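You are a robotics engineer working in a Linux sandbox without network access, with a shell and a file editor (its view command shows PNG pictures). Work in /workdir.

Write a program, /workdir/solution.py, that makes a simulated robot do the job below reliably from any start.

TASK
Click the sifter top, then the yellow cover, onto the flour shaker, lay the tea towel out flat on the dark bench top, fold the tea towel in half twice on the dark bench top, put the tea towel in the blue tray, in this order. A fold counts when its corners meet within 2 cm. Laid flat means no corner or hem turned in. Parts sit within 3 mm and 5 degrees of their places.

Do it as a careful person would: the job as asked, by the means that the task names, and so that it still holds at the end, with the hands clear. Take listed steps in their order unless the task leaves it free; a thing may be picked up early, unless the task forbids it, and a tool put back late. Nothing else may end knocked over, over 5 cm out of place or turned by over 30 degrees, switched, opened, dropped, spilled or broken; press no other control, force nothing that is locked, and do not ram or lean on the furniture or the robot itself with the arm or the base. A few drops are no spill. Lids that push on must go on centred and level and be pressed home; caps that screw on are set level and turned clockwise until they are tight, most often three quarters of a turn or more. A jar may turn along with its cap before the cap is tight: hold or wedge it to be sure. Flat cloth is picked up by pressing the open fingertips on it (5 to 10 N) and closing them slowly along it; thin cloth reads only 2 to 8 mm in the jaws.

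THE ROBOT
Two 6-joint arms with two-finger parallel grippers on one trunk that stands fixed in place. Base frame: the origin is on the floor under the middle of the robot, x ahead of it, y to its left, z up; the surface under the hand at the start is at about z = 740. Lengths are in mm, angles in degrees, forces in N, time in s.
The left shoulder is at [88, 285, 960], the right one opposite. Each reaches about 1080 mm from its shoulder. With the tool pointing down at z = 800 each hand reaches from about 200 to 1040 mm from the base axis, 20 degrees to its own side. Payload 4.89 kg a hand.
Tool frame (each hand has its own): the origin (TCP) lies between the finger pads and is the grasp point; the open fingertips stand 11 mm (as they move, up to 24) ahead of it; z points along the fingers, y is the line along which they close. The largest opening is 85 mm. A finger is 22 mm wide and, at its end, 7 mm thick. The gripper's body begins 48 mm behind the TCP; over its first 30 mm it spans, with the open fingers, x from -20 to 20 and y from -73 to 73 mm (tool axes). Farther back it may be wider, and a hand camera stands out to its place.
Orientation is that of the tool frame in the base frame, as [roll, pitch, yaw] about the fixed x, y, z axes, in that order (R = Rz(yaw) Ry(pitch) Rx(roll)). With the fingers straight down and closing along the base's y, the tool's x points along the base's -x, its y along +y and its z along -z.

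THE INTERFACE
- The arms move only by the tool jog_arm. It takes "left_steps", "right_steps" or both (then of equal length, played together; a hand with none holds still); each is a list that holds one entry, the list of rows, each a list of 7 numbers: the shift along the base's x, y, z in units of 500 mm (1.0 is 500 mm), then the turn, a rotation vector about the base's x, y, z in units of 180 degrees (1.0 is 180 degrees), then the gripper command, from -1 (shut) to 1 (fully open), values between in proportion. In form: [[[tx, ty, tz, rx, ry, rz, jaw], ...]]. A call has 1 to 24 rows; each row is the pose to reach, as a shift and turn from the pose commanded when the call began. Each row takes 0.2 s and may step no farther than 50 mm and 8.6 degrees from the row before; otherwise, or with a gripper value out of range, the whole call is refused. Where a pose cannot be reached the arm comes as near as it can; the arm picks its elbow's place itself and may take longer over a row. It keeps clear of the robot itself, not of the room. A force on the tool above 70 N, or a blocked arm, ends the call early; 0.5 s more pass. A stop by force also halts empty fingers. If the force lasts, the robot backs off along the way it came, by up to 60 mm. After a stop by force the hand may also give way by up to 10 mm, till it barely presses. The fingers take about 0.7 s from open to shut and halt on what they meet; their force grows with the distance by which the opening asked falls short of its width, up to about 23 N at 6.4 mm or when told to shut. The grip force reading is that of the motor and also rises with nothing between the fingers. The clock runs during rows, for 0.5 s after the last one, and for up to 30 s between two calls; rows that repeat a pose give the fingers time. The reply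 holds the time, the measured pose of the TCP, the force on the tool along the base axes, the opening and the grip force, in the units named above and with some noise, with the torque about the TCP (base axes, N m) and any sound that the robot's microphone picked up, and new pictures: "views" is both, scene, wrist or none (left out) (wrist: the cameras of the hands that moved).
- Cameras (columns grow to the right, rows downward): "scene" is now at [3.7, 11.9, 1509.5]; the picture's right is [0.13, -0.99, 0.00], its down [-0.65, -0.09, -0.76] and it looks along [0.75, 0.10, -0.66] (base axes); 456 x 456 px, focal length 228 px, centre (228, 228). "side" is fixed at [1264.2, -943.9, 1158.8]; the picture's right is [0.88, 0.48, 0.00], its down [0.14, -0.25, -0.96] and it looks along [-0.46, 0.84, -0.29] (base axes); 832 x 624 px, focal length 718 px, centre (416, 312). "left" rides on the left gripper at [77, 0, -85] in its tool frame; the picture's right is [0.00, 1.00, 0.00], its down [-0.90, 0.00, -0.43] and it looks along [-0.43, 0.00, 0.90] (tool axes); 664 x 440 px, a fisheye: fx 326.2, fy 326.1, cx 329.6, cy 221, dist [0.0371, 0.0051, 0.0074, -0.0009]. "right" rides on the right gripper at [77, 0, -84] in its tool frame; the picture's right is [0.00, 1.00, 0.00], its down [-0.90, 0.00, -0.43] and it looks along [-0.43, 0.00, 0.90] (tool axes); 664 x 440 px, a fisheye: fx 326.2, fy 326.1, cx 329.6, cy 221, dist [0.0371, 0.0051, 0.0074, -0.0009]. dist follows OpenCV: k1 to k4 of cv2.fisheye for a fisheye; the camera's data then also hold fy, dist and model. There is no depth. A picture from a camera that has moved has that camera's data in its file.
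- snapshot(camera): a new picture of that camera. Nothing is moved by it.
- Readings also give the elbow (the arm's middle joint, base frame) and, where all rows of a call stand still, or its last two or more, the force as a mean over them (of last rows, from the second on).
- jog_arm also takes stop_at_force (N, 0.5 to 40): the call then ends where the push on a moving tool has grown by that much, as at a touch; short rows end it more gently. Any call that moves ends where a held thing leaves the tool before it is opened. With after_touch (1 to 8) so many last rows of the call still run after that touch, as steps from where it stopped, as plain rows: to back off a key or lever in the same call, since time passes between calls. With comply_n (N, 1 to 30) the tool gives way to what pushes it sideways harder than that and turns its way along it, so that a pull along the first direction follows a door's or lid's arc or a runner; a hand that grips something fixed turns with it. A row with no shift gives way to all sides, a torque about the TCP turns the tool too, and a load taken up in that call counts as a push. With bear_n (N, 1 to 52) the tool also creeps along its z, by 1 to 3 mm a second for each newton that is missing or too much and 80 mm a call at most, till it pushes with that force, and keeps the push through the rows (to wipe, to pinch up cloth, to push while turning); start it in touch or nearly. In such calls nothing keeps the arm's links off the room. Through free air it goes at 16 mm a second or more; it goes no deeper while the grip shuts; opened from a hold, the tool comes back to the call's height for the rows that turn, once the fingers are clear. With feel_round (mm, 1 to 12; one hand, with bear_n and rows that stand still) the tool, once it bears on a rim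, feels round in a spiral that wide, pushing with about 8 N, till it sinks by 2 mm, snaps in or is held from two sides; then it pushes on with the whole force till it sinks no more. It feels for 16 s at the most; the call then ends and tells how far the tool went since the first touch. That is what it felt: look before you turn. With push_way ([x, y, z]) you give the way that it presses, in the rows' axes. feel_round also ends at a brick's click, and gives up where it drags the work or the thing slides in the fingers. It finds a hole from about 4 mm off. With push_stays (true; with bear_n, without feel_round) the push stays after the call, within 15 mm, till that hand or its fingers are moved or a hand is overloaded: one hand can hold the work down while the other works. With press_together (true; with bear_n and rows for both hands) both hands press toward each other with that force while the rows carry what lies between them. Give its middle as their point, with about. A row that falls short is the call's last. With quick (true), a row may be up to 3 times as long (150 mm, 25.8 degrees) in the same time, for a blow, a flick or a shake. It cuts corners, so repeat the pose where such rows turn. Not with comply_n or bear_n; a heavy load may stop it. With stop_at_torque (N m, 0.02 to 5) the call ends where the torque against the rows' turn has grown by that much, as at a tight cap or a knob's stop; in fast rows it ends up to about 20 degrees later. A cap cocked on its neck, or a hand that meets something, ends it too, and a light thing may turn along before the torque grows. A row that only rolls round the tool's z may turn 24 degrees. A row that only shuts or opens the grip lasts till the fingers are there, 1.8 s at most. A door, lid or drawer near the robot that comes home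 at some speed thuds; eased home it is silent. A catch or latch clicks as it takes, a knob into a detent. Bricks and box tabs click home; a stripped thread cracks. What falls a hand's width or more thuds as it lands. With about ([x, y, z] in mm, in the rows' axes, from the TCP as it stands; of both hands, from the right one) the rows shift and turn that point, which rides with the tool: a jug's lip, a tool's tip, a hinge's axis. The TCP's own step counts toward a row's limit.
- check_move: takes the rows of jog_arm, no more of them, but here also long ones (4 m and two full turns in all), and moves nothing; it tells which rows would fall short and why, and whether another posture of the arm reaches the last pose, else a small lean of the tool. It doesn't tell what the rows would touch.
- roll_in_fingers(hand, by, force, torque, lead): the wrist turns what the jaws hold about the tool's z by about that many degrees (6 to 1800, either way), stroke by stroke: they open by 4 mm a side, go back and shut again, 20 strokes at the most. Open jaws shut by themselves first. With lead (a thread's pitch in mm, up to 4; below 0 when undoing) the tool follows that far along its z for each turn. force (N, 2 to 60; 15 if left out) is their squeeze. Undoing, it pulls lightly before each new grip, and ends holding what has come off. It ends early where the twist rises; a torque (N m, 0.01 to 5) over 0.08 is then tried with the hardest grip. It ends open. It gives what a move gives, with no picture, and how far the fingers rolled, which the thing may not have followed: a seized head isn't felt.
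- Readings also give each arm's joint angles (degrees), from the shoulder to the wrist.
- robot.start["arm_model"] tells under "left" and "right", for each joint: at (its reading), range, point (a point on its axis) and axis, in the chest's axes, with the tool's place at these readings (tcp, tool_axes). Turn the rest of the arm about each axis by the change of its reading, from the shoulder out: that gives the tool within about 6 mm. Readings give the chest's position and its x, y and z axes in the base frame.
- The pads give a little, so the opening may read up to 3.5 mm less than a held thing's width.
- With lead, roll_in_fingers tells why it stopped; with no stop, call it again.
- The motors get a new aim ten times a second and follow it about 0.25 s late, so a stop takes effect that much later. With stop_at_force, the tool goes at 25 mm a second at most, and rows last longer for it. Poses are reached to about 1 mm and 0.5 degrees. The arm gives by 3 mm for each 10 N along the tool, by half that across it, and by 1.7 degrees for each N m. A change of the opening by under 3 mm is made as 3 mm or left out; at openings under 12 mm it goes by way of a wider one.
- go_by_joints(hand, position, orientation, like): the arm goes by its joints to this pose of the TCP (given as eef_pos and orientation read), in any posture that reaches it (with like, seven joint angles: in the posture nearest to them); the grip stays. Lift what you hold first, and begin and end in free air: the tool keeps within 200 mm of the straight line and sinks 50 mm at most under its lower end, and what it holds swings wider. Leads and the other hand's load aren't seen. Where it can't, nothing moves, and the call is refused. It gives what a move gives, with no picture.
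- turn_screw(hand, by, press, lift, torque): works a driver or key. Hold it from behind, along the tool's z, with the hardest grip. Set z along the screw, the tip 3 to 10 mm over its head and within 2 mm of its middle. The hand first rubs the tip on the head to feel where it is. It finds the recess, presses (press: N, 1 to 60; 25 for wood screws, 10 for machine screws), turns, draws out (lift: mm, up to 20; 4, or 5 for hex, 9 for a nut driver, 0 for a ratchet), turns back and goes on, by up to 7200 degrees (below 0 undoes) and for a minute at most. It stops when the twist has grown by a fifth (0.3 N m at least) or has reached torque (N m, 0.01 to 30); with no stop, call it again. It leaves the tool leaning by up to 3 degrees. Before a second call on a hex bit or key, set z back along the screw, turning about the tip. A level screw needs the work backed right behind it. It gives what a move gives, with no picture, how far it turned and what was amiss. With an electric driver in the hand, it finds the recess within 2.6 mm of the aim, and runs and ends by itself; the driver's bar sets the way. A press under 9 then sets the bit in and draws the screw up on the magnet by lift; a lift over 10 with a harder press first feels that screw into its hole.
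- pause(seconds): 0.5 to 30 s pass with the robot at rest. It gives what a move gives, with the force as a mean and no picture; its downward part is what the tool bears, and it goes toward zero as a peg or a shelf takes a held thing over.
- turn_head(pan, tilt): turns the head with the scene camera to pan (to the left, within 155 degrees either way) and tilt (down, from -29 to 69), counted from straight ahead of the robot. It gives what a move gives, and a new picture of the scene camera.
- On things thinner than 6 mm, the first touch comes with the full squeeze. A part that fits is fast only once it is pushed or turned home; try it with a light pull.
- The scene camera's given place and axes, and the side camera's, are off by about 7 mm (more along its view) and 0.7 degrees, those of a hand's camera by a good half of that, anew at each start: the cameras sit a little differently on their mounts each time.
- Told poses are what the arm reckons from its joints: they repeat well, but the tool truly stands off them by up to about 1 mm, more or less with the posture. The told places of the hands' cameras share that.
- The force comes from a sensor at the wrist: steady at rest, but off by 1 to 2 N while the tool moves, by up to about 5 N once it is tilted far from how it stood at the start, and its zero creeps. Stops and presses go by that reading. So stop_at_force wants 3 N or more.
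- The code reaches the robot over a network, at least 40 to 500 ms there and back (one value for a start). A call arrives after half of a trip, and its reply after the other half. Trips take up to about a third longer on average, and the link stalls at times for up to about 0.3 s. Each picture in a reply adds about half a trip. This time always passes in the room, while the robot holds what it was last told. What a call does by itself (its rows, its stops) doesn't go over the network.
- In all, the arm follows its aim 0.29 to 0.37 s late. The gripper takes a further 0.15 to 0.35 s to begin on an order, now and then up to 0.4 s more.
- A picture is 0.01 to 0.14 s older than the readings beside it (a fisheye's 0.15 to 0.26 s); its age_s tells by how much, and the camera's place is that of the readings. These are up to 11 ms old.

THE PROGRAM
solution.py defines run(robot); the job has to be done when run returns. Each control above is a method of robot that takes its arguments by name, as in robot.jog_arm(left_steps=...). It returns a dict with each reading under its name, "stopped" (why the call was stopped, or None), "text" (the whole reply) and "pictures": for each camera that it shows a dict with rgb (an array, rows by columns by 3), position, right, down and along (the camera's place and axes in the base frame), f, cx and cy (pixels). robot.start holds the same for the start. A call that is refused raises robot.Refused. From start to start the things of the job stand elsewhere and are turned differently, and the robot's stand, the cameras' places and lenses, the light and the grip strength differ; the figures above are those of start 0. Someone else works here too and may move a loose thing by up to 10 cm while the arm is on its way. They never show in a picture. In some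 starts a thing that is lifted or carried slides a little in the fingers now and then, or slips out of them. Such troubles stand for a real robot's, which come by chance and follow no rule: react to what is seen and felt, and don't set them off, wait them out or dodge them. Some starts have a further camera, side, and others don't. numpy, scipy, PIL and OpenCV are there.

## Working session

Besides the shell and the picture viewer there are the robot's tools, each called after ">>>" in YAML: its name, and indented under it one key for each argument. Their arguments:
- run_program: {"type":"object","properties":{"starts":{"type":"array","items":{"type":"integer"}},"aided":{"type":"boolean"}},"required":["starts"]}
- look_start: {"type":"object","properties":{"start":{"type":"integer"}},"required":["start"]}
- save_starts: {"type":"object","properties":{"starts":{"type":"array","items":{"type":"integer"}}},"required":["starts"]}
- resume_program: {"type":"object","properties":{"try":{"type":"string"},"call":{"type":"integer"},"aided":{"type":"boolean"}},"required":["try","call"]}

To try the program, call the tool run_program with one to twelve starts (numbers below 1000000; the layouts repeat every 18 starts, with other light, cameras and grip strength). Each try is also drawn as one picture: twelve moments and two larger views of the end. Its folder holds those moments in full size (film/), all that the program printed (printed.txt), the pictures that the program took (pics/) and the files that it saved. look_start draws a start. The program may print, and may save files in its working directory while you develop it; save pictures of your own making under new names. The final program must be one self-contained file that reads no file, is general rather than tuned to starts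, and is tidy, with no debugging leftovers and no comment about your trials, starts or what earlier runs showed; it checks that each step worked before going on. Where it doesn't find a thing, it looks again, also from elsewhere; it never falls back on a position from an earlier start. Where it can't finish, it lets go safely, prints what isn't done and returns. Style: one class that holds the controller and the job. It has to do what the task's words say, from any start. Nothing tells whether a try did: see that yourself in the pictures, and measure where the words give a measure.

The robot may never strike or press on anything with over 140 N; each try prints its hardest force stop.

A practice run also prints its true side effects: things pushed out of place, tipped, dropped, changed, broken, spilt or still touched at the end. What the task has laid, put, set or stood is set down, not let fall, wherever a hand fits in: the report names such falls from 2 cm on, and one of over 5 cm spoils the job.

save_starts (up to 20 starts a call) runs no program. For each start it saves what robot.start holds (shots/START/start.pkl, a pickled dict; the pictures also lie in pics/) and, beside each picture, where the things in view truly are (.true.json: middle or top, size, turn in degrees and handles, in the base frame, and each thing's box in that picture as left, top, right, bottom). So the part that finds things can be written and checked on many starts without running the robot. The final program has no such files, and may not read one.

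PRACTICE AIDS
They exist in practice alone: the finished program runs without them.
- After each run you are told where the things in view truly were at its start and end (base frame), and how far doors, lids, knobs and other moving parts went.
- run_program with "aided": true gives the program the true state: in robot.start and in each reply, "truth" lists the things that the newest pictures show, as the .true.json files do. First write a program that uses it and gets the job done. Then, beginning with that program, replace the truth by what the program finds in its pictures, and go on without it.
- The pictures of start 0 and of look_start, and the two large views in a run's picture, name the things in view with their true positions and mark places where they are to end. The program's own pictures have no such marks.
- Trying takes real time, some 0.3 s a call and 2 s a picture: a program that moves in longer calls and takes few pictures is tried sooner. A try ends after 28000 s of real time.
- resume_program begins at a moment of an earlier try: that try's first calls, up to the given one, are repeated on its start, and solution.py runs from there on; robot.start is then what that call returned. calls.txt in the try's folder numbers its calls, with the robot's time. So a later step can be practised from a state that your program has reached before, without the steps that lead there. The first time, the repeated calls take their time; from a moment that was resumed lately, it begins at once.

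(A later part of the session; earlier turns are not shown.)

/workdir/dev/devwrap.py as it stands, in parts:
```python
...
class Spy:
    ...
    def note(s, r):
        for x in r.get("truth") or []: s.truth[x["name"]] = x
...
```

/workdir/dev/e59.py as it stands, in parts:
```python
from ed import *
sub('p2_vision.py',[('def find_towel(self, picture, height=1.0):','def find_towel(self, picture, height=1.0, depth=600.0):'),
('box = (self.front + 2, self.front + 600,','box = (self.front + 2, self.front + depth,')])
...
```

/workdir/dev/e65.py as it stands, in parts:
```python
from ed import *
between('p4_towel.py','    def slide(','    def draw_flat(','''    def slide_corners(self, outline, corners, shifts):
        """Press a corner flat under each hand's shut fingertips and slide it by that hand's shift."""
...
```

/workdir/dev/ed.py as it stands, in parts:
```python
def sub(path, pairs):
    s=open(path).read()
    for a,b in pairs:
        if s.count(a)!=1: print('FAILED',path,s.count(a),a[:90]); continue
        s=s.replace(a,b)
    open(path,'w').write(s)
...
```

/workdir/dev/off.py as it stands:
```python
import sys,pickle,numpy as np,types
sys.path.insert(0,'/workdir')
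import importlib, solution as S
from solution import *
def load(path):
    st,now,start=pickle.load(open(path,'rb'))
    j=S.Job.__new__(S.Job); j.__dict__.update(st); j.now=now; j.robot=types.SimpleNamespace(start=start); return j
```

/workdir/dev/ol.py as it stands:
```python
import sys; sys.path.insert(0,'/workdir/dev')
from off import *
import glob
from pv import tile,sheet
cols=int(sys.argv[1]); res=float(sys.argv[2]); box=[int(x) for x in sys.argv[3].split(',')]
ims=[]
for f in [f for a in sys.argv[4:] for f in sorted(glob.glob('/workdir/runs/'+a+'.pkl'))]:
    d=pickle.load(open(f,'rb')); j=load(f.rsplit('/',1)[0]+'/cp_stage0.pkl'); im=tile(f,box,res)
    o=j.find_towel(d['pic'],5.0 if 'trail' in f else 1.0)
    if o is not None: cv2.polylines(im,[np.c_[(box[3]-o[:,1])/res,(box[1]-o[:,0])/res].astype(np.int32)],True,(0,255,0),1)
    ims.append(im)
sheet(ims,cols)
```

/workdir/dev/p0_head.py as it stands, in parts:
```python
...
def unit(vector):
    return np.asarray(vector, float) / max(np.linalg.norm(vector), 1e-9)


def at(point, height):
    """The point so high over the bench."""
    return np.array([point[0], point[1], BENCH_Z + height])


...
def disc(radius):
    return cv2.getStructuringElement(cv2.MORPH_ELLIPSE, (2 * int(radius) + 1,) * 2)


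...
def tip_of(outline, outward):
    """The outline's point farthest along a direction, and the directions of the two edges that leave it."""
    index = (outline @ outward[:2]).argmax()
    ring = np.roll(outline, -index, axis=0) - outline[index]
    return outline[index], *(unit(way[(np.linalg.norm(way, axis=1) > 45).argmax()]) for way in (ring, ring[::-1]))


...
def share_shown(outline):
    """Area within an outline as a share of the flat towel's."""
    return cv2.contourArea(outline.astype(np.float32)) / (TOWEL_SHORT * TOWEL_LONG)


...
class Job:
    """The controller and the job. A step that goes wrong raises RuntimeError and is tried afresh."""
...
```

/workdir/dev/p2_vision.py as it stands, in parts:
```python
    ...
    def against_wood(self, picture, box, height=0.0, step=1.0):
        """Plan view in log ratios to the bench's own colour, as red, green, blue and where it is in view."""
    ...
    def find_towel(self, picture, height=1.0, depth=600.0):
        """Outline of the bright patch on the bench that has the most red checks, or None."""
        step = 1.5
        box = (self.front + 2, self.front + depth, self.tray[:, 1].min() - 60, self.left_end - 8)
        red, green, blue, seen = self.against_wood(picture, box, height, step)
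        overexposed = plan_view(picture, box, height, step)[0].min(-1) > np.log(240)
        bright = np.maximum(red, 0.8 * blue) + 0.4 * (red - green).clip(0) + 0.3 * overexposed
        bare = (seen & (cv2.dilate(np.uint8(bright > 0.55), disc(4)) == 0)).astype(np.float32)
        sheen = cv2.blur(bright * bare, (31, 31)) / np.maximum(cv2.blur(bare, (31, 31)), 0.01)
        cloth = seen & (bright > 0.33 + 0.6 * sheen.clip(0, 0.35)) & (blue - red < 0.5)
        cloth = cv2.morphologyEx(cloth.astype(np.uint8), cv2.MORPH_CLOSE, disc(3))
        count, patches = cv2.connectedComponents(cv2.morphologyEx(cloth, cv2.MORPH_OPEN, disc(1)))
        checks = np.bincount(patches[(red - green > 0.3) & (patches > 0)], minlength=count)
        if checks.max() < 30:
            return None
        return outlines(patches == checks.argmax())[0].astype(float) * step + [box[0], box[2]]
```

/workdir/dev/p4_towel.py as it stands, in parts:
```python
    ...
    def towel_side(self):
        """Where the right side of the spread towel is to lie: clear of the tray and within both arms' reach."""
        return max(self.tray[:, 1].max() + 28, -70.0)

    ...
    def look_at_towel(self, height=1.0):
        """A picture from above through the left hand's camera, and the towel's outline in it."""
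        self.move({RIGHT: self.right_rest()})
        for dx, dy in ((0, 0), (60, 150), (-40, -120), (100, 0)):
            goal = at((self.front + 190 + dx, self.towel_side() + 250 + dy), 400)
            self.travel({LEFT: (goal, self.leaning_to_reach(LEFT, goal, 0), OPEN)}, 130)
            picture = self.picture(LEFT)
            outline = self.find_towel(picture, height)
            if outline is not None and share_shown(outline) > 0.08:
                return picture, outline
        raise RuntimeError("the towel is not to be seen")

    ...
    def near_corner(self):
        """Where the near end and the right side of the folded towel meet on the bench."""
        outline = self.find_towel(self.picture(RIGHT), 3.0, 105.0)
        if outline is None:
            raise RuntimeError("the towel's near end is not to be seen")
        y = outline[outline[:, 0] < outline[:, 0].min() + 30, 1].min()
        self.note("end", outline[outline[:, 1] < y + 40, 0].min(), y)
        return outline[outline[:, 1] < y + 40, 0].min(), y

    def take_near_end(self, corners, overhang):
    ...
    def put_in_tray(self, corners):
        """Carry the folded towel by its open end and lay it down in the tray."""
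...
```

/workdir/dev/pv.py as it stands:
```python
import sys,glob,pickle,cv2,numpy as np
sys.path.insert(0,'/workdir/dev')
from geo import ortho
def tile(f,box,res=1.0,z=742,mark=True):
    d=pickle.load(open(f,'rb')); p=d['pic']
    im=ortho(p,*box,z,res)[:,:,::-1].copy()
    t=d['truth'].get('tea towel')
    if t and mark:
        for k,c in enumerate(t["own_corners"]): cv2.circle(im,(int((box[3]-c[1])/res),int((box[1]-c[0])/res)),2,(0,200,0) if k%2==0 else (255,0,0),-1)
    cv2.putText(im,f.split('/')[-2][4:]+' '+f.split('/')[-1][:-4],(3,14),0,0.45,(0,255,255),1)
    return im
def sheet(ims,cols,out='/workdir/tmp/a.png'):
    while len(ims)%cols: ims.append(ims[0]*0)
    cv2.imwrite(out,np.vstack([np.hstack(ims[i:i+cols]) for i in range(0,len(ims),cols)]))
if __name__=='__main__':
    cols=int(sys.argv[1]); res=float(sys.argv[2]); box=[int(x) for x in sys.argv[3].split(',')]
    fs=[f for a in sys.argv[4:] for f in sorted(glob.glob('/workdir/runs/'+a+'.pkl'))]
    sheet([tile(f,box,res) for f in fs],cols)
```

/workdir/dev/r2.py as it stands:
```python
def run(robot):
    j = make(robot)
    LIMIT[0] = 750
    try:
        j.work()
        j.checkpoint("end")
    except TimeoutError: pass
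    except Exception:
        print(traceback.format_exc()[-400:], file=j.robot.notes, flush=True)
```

View /workdir/tmp/a.png

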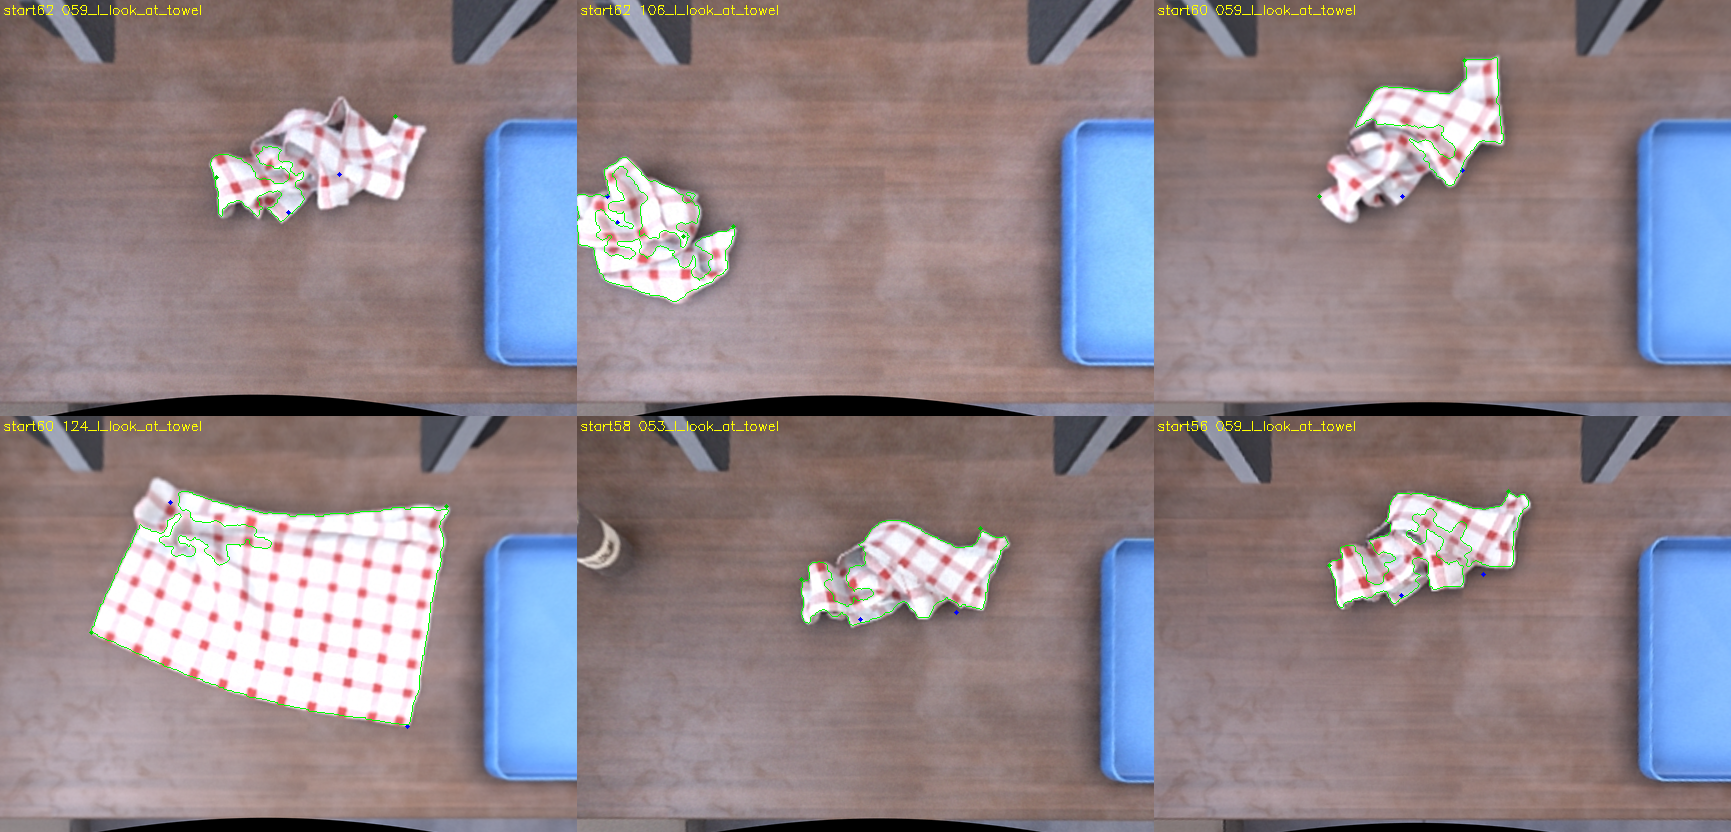

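```bash
cd /workdir/dev; cp /workdir/solution.py /workdir/dev/sol_old.py; cat > /tmp/e5.py <<'EOF'
from ed import *
sub('p2_vision.py', [('''        bare = (seen & (cv2.dilate(np.uint8(bright > 0.55), disc(4)) == 0)).astype(np.float32)
''','''        covered = cv2.erode(cv2.dilate(np.uint8(bright > 0.55), disc(18)), disc(14))
        bare = (seen & (covered == 0)).astype(np.float32)
''')])
sub('p4_towel.py', [('share_shown(outline) > 0.08','share_shown(outline) > 0.04')])
EOF
PYTHONPATH=. python3 /tmp/e5.py; ./mk.sh p0_head.py p1_motion.py p2_vision.py p3_lids.py p4_towel.py p5_job.py devwrap.py r2.py
cat > /tmp/t6.py <<'EOF'
import sys; sys.path.insert(0,'/workdir/dev')
from off import *
import glob,sol_old,time
from scipy.spatial import cKDTree as K
rows=[]
for f in sorted(glob.glob('/workdir/runs/06[07]_*/*look_at_towel.pkl')+glob.glob('/workdir/runs/067_*/*_trail.pkl')+glob.glob('/workdir/runs/067_*/*near_corner.pkl')+glob.glob('/workdir/runs/067_*/*put_in_tray.pkl')):
    d=pickle.load(open(f,'rb')); j=load(f.rsplit('/',1)[0]+'/cp_stage0.pkl')
    args=(3.0,105.0) if 'near_c' in f else (1.0,)
    a=sol_old.Job.find_towel(j,d['pic'],*args); b=j.find_towel(d['pic'],*args)
    if a is None or b is None: print(f[14:],a is None,b is None); continue
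    hd=max(K(a).query(b)[0].max(),K(b).query(a)[0].max())
    grow=max(K(a).query(cv2.convexHull(b.astype(np.float32))[:,0])[0])
    if grow>6: print(f[14:-4],int(hd),int(grow),'%.2f %.2f %.2f'%(share_shown(a),share_shown(b),d['truth']['tea towel']['lies_open']))
    rows.append(hd)
print(len(rows),np.percentile(rows,[50,75,90]))
EOF
python3 /tmp/t6.py; python3 ol.py 3 1.3 560,1100,-150,600 '067_start62/059*' '067_start62/106*' '067_start60/059*' '067_start60/124*' '067_start55/070*' '067_start56/059*'
```

```text
ok
060_start37/105_l_look_at_towel 30 7 0.34 0.35 0.35
060_start37/244_l_look_at_towel 21 21 0.80 0.81 0.80
060_start37/247_l_look_at_towel 20 20 0.80 0.81 0.80
060_start39/059_l_look_at_towel 42 12 0.16 0.18 0.19
060_start41/059_l_look_at_towel 46 28 0.17 0.19 0.20
060_start42/059_l_look_at_towel 122 122 0.10 0.17 0.19
060_start49/225_l_look_at_towel 16 7 0.89 0.89 0.88
060_start49/279_l_look_at_towel 7 7 0.97 0.98 0.95
060_start51/072_l_look_at_towel 109 107 0.09 0.18 0.19
060_start51/213_l_look_at_towel 30 15 0.95 0.98 0.97
067_start44/059_l_look_at_towel 118 118 0.09 0.17 0.19
067_start44/070_r_trail 79 37 0.21 0.29 0.33
067_start44/084_r_trail 70 39 0.33 0.39 0.44
067_start44/094_l_look_at_towel 23 23 0.44 0.44 0.44
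067_start44/106_r_trail 57 57 0.30 0.36 0.46
067_start44/120_r_trail 83 83 0.28 0.35 0.40
067_start44/165_r_trail 57 57 0.15 0.20 0.29
067_start44/179_r_trail 66 33 0.27 0.35 0.40
067_start44/209_r_trail 55 55 0.19 0.22 0.29
067_start44/224_r_trail 60 60 0.24 0.28 0.36
067_start44/328_r_near_corner 24 24 0.03 0.04 0.28
067_start44/337_r_put_in_tray 22 22 0.26 0.27 0.26
067_start54/070_r_trail 50 39 0.36 0.38 0.42
067_start54/150_r_near_corner 23 23 0.05 0.06 0.28
067_start54/159_r_put_in_tray 16 13 0.27 0.28 0.26
067_start55/105_r_trail 36 36 0.24 0.25 0.32
067_start55/179_r_trail 61 43 0.40 0.44 0.58
067_start56/070_r_trail 117 117 0.25 0.31 0.35
067_start56/114_r_trail 53 24 0.35 0.38 0.42
067_start56/219_r_trail 34 22 0.36 0.37 0.42
067_start56/291_r_trail 43 32 0.21 0.25 0.33
067_start56/305_r_trail 53 9 0.27 0.30 0.38
067_start57/059_l_look_at_towel 10 8 0.18 0.18 0.19
067_start57/183_r_near_corner 27 10 0.04 0.05 0.29
067_start57/192_r_put_in_tray 24 24 0.26 0.27 0.26
067_start58/078_r_trail 57 57 0.29 0.32 0.36
067_start58/097_l_look_at_towel 7 7 0.56 0.56 0.58
067_start58/176_r_trail 58 56 0.31 0.35 0.39
067_start58/362_r_near_corner 26 26 0.04 0.05 0.29
067_start58/371_r_put_in_tray 24 15 0.42 0.44 0.26
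067_start59/059_l_look_at_towel 45 28 0.17 0.19 0.20
067_start59/116_r_trail 34 34 0.28 0.29 0.35
067_start59/259_r_near_corner 21 16 0.03 0.04 0.29
067_start59/268_r_put_in_tray 33 33 0.28 0.29 0.27
067_start60/059_l_look_at_towel 122 122 0.10 0.18 0.19
067_start60/071_r_trail 69 17 0.22 0.24 0.33
067_start60/124_l_look_at_towel 77 38 0.69 0.75 0.74
067_start60/208_r_near_corner 10 10 0.04 0.04 0.28
067_start60/217_r_put_in_tray 25 25 0.27 0.28 0.25
067_start62/059_l_look_at_towel 168 168 0.05 0.17 0.19
067_start62/070_r_trail 63 46 0.21 0.24 0.30
067_start62/196_r_near_corner 22 22 0.04 0.04 0.29
067_start62/205_r_put_in_tray 25 25 0.27 0.28 0.26
067_start62/223_r_put_in_tray 7 6 0.27 0.27 0.26
067_start63/070_r_trail 56 43 0.31 0.35 0.38
067_start63/092_r_trail 91 58 0.28 0.35 0.44
067_start63/145_r_trail 51 31 0.26 0.28 0.33
067_start63/255_r_near_corner 25 10 0.03 0.03 0.29
067_start63/264_r_put_in_tray 25 25 0.26 0.27 0.26
067_start64/091_r_trail 42 32 0.20 0.22 0.32
067_start64/113_r_trail 48 37 0.28 0.31 0.38
067_start64/189_r_trail 70 38 0.40 0.43 0.44
067_start64/203_r_trail 65 63 0.37 0.42 0.47
329 [ 2.1 27.  54.2]
```

View /workdir/tmp/a.png

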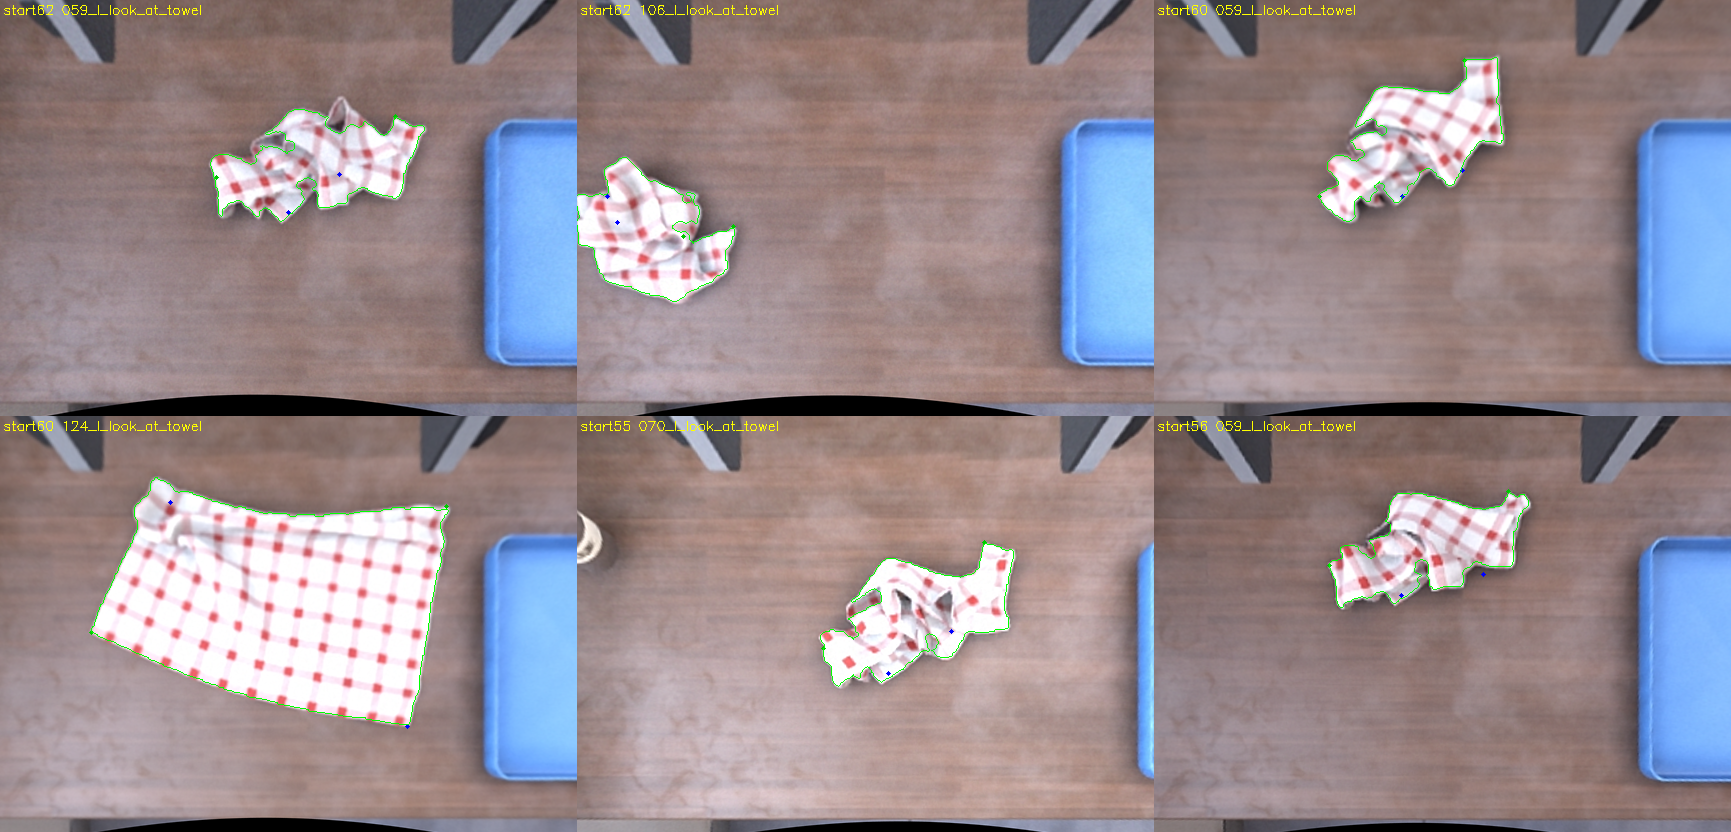

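```bash
cd /workdir/dev; cat > /tmp/t7.py <<'EOF'
import sys; sys.path.insert(0,'/workdir/dev')
from off import *
import glob,sol_old
for f in sorted(glob.glob('/workdir/runs/06[07]_*/*near_corner.pkl')):
    d=pickle.load(open(f,'rb')); j=load(f.rsplit('/',1)[0]+'/cp_stage0.pkl'); r=[]
    for F in (sol_old.Job.find_towel,S.Job.find_towel):
        o=F(j,d['pic'],3.0,105.0); y = o[o[:, 0] < o[:, 0].min() + 30, 1].min(); r.append((o[o[:, 1] < y + 40, 0].min(), y))
    if np.abs(np.diff(r,axis=0)).max()>1.6: print(f[14:],r)
for f in sorted(glob.glob('/workdir/runs/067_*/*_trail.pkl')):
    d=pickle.load(open(f,'rb')); j=load(f.rsplit('/',1)[0]+'/cp_stage0.pkl'); r=[]
    out=unit((at((j.front + 230, j.towel_side() + 10), 550)-at((j.front + 45, j.left_end - 165), 36))[:2])
    for F in (sol_old.Job.find_towel,S.Job.find_towel): r.append(tip_of(F(j,d['pic'],5.0),out)[0])
    if np.abs(np.diff(r,axis=0)).max()>4: print(f[14:],r)
EOF
python3 /tmp/t7.py; python3 ol.py 4 1.6 560,1000,-150,600 '067_start44/120*' '067_start56/070*' '067_start63/092*' '067_start64/203*' '067_start58/371*' '067_start58/078*' '067_start58/176*' '067_start59/268*'
```

```text
060_start42/276_r_near_corner.pkl [(np.float64(598.5), np.float64(74.84156932882092)), (np.float64(577.5), np.float64(74.84156932882092))]
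060_start47/285_r_near_corner.pkl [(np.float64(597.5), np.float64(31.224543137143883)), (np.float64(576.5), np.float64(32.72454313714388))]
067_start58/362_r_near_corner.pkl [(np.float64(598.0), np.float64(32.41757293386672)), (np.float64(578.5), np.float64(32.41757293386672))]
067_start62/196_r_near_corner.pkl [(np.float64(598.0), np.float64(77.81407044349385)), (np.float64(578.5), np.float64(80.81407044349385))]
067_start44/165_r_trail.pkl [array([633. , 312.1]), array([670.5, 276.1])]
067_start44/179_r_trail.pkl [array([729. , 201.1]), array([745.5, 205.6])]
067_start56/233_r_trail.pkl [array([744., 294.]), array([730.5, 289.5])]
```

View /workdir/tmp/a.png

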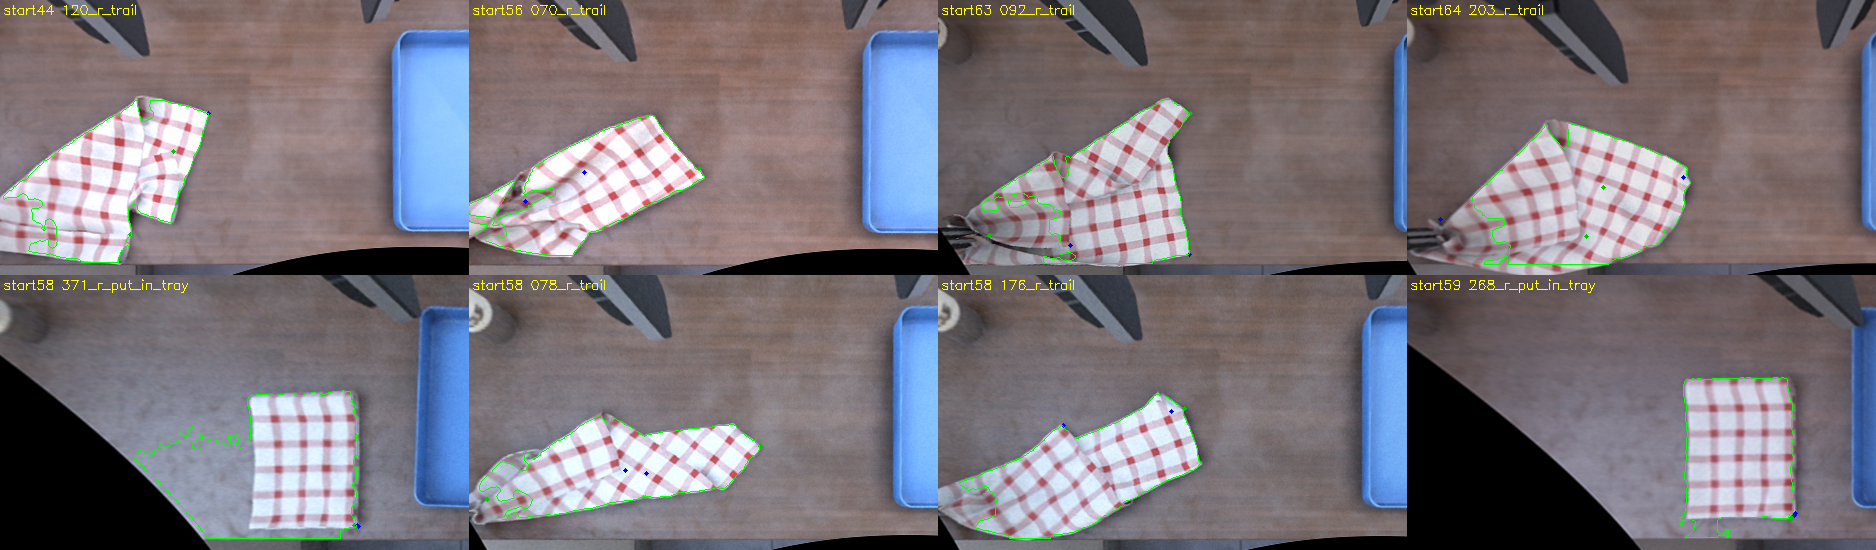

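```bash
cd /workdir/dev; cat > /tmp/e5.py <<'EOF'
from ed import *
sub('p2_vision.py', [('''        covered = cv2.erode(cv2.dilate(np.uint8(bright > 0.55), disc(18)), disc(14))
        bare = (seen & (covered == 0)).astype(np.float32)
''','''        lit = np.uint8(bright > 0.55)
        covered = cv2.dilate(lit | cv2.morphologyEx(lit, cv2.MORPH_CLOSE, disc(14), borderValue=0), disc(4))
        bare = (seen & (covered == 0)).astype(np.float32)
''')])
EOF
PYTHONPATH=. python3 /tmp/e5.py; ./mk.sh p0_head.py p1_motion.py p2_vision.py p3_lids.py p4_towel.py p5_job.py devwrap.py r2.py; python3 /tmp/t7.py
cat > /tmp/t8.py <<'EOF'
import sys; sys.path.insert(0,'/workdir/dev')
from off import *
import glob
ims=[]
for f in sorted(glob.glob('/workdir/runs/06[07]_*/*near_corner.pkl')):
    d=pickle.load(open(f,'rb')); j=load(f.rsplit('/',1)[0]+'/cp_stage0.pkl')
    if d['pose'][0][0]<600: continue
    o=j.find_towel(d['pic'],3.0,105.0); y = o[o[:, 0] < o[:, 0].min() + 30, 1].min()
    box=(j.front+2,j.front+105,y-60,y+200)
    red, green, blue, seen = j.against_wood(d['pic'], box, 3, 1.0)
    bright = np.maximum(red, 0.8 * blue) + 0.4 * (red - green).clip(0)
    im=cv2.applyColorMap((bright.clip(0,1)*255*seen).astype(np.uint8),cv2.COLORMAP_TURBO)
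    cv2.polylines(im,[(o-[box[0],box[2]])[:,::-1].astype(np.int32)],True,(255,255,255),1)
    ims.append(cv2.resize(im[::-1,::-1],(416,165)))
    print(f[18:30],'%.2f %.2f %.2f'%(np.percentile(bright[:10,40:120],90),np.percentile(bright[30:70,20:45],90),np.percentile(bright[40:70,70:130],5)), end=' | ')
from pv import sheet
sheet(ims,4)
EOF
python3 /tmp/t8.py
```

```text
ok
067_start44/165_r_trail.pkl [array([633. , 312.1]), array([670.5, 276.1])]
067_start44/179_r_trail.pkl [array([729. , 201.1]), array([745.5, 205.6])]
067_start56/233_r_trail.pkl [array([744., 294.]), array([730.5, 289.5])]
start37/326_ 0.32 0.20 0.36 | start39/252_ 0.33 0.24 0.44 | start41/203_ 0.30 0.12 0.43 | start42/276_ 0.37 0.20 0.47 | start47/285_ 0.40 0.26 0.49 | start44/328_ 0.32 0.18 0.47 | start54/150_ 0.33 0.15 0.48 | start57/183_ 0.27 0.13 0.44 | start58/362_ 0.44 0.25 0.50 | start59/259_ 0.29 0.14 0.46 | start60/208_ 0.21 0.13 0.47 | start62/196_ 0.39 0.23 0.45 | start63/255_ 0.35 0.19 0.44 | 
```

View /workdir/tmp/a.png

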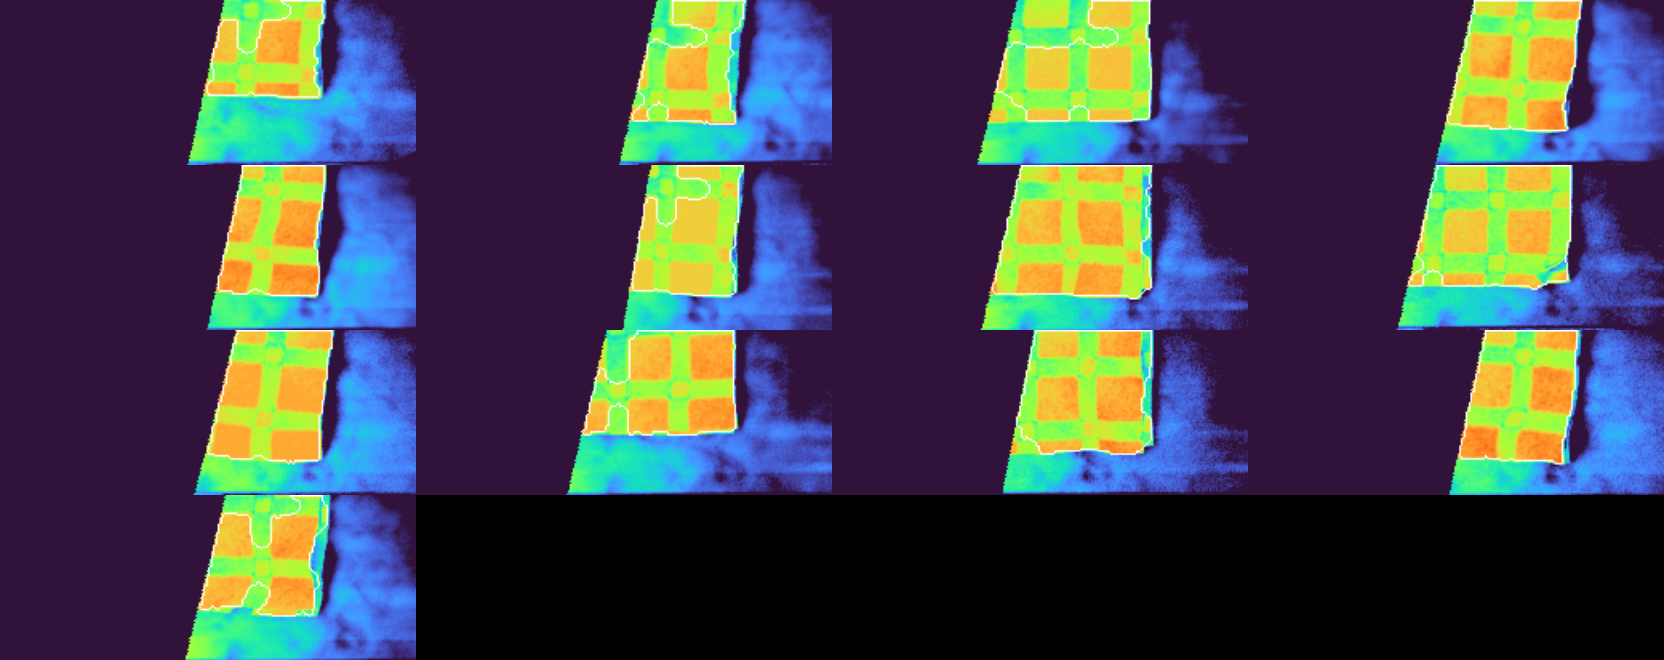

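```bash
cd /workdir/dev; cat > /tmp/e6.py <<'EOF'
from ed import *
sub('p4_towel.py', [('''        y = outline[outline[:, 0] < outline[:, 0].min() + 30, 1].min()
        self.note("end", outline[outline[:, 1] < y + 40, 0].min(), y)
        return outline[outline[:, 1] < y + 40, 0].min(), y
''','''        return outline[np.linalg.norm(outline - min(outline, key=sum), axis=1) < 33].min(0)
''')])
EOF
PYTHONPATH=. python3 /tmp/e6.py; ./mk.sh p0_head.py p1_motion.py p2_vision.py p3_lids.py p4_towel.py p5_job.py devwrap.py r2.py
cat > /tmp/t7.py <<'EOF'
import sys; sys.path.insert(0,'/workdir/dev')
from off import *
import glob,sol_old
for f in sorted(glob.glob('/workdir/runs/06[07]_*/*near_corner.pkl')):
    d=pickle.load(open(f,'rb')); j=load(f.rsplit('/',1)[0]+'/cp_stage0.pkl'); r=[]
    o=sol_old.Job.find_towel(j,d['pic'],3.0,105.0); y = o[o[:, 0] < o[:, 0].min() + 30, 1].min(); j.picture=lambda h:d['pic']
    print((j.near_corner()-(o[o[:, 1] < y + 40, 0].min(), y)).round(1).tolist(),end='')
EOF
python3 /tmp/t7.py; python3 pv.py 6 2.0 560,1040,-130,500 '067_start64/*look_at_towel'
```

```text
ok
[0.0, 0.0][0.0, 0.0][0.0, 0.0][0.0, 0.0][0.0, 0.0][0.0, -1.5][0.0, 0.0][0.0, 0.0][0.0, 0.0][0.0, 0.0][0.0, -1.5][0.0, 0.0][0.0, 0.0][0.0, 0.0][0.0, 0.0][0.0, 0.0][0.0, 0.0][0.0, 0.0][0.0, 0.0][0.0, 0.0][0.0, 0.0][0.0, 0.0][0.0, -1.5][0.0, 0.0][0.0, 0.0][0.0, -1.5][0.0, 0.0][0.0, 0.0][0.0, 0.0][0.0, 0.0][0.0, -1.5][0.0, 0.0][0.0, 0.0][0.0, 0.0][0.0, -1.5][0.0, 0.0][0.0, 0.0][0.0, 0.0][0.0, 0.0]
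```

View /workdir/tmp/a.png

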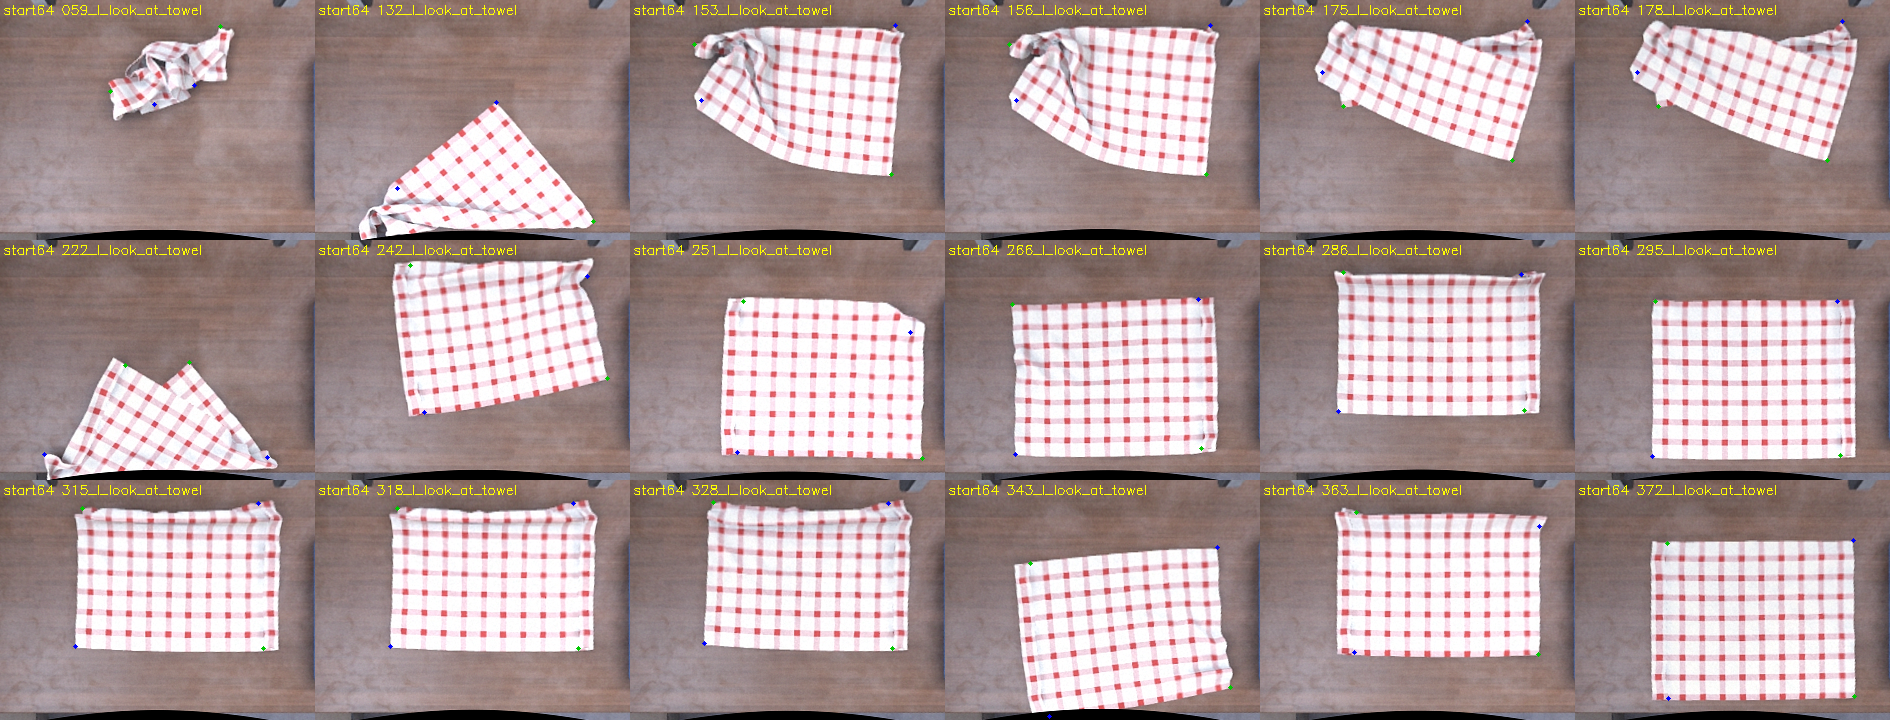

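```bash
cd /workdir/dev; python3 pv.py 6 2.3 560,1040,-50,680 '067_start56/*_[lr]_[lt][or][oa][ki]*' '067_start44/[012]*_[lr]_[lt][or][oa][ki]*'; grep -v -E "CHECK" /workdir/runs/067_start56/notes.txt | cut -c1-60 | grep -E "pinch|trail" | tr '\n' ';'
```

```text
pinch #64 t138 [43,29] ;trail #70 t155 420 | open 0.35 top 46;pinch #78 t180 [25,28] ;trail #84 t197 444 | open 0.44 top 32;pinch #89 t216 [25,29] ;pinch #108 t267 [31,29] ;trail #114 t286 452 | open 0.42 top 47;pinch #119 t308 [25,29] ;pinch #139 t361 [25,29] [59,29] ;pinch #163 t425 [28,13] [59,22] ;pinch #187 t485 [37,29] [56,28] ;pinch #213 t544 [47,6] ;trail #219 t561 434 | open 0.42 top 37;pinch #227 t586 [25,29] ;trail #233 t603 360 | open 0.34 top 31;pinch #241 t628 [43,29] ;pinch #248 t650 [40,29] ;trail #254 t667 360 | open 0.36 top 43;pinch #259 t680 [31,29] ;pinch #266 t702 [28,29] ;pinch #285 t755 [40,29] ;trail #291 t772 365 | open 0.33 top 40;pinch #299 t792 [19,29] ;trail #305 t809 369 | open 0.38 top 41;pinch #310 t828 [25,28] ;
```

View /workdir/tmp/a.png

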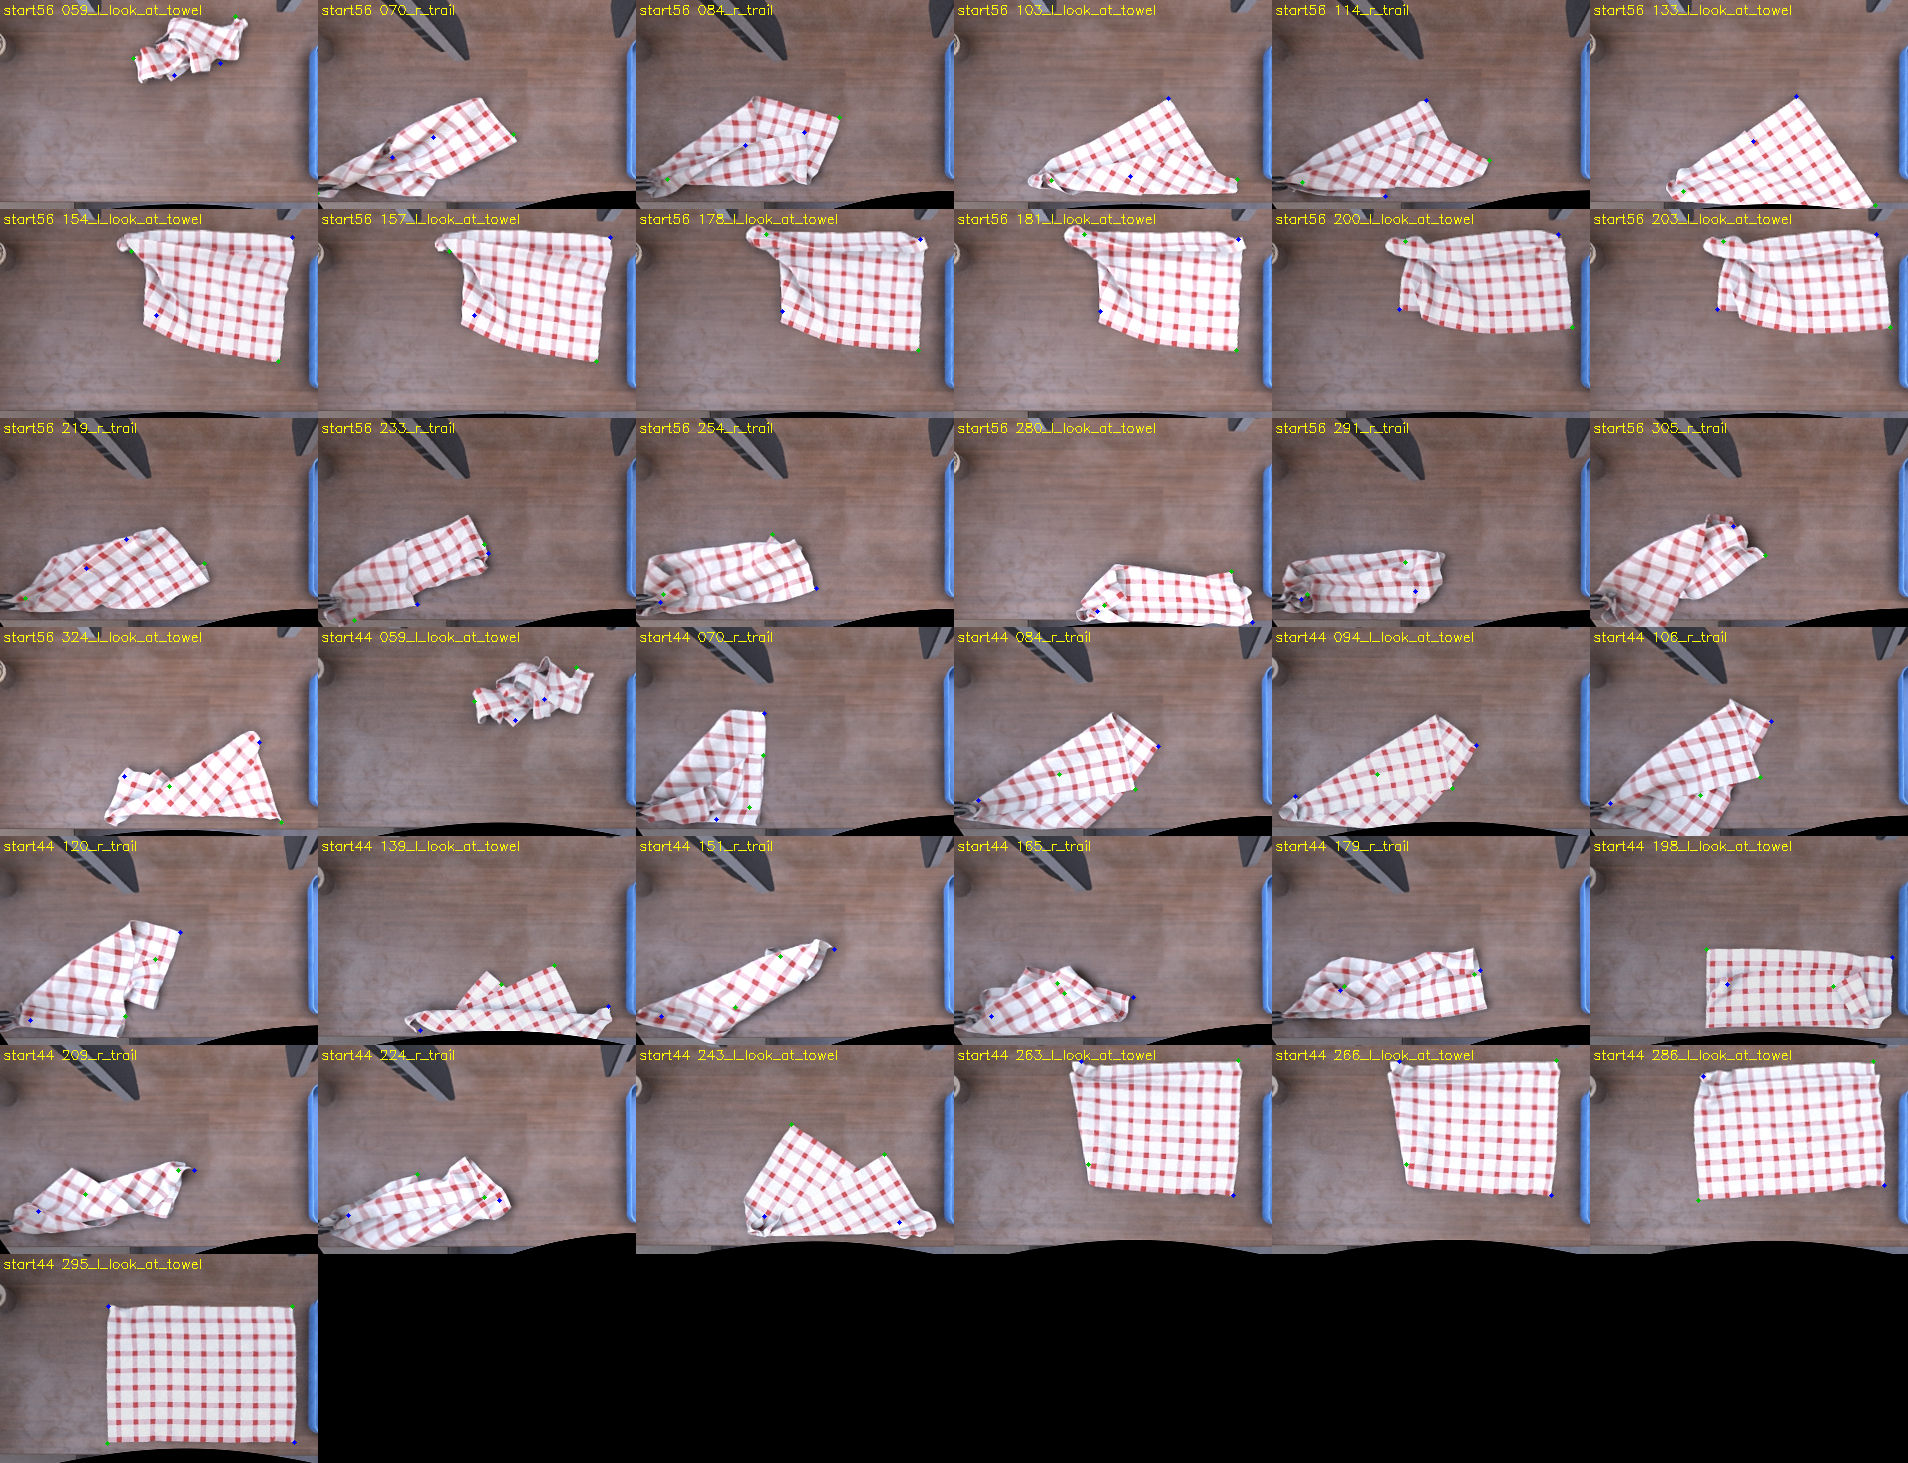

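```bash
cd /workdir/dev; python3 pv.py 3 0.9 570,1070,-90,470 '067_start57/150*' '067_start63/222*' '067_start54/117*' '067_start57/166*' '067_start63/238*' '067_start54/133*'; python3 - <<'EOF'
import pickle,glob,numpy as np
for a in ('067_start57/150*','067_start57/166*','067_start63/205*','067_start63/222*','067_start63/238*','067_start54/117*','067_start54/133*'):
    t=pickle.load(open(glob.glob('/workdir/runs/'+a+'.pkl')[0],'rb'))['truth']['tea towel']; print(a,(np.array(t['own_corners'])-[0,0,740]).astype(int).tolist())
EOF
```

```text
067_start57/150* [[612, -77, 1], [927, -74, 1], [917, 359, 1], [604, 360, 3]]
067_start57/166* [[582, 78, 1], [582, 74, 3], [1016, 71, 4], [1005, 87, 1]]
067_start63/205* [[912, 331, 1], [603, 348, 1], [605, -84, 1], [918, -72, 1]]
067_start63/222* [[914, 350, 1], [609, 351, 1], [613, -81, 1], [923, -65, 1]]
067_start63/238* [[1005, 69, 6], [1017, 82, 2], [581, 78, 1], [598, 81, 2]]
067_start54/117* [[608, 368, 2], [921, 355, 7], [921, -67, 1], [610, -68, 1]]
067_start54/133* [[1026, 79, 1], [1014, 72, 9], [585, 75, 2], [590, 79, 1]]
```

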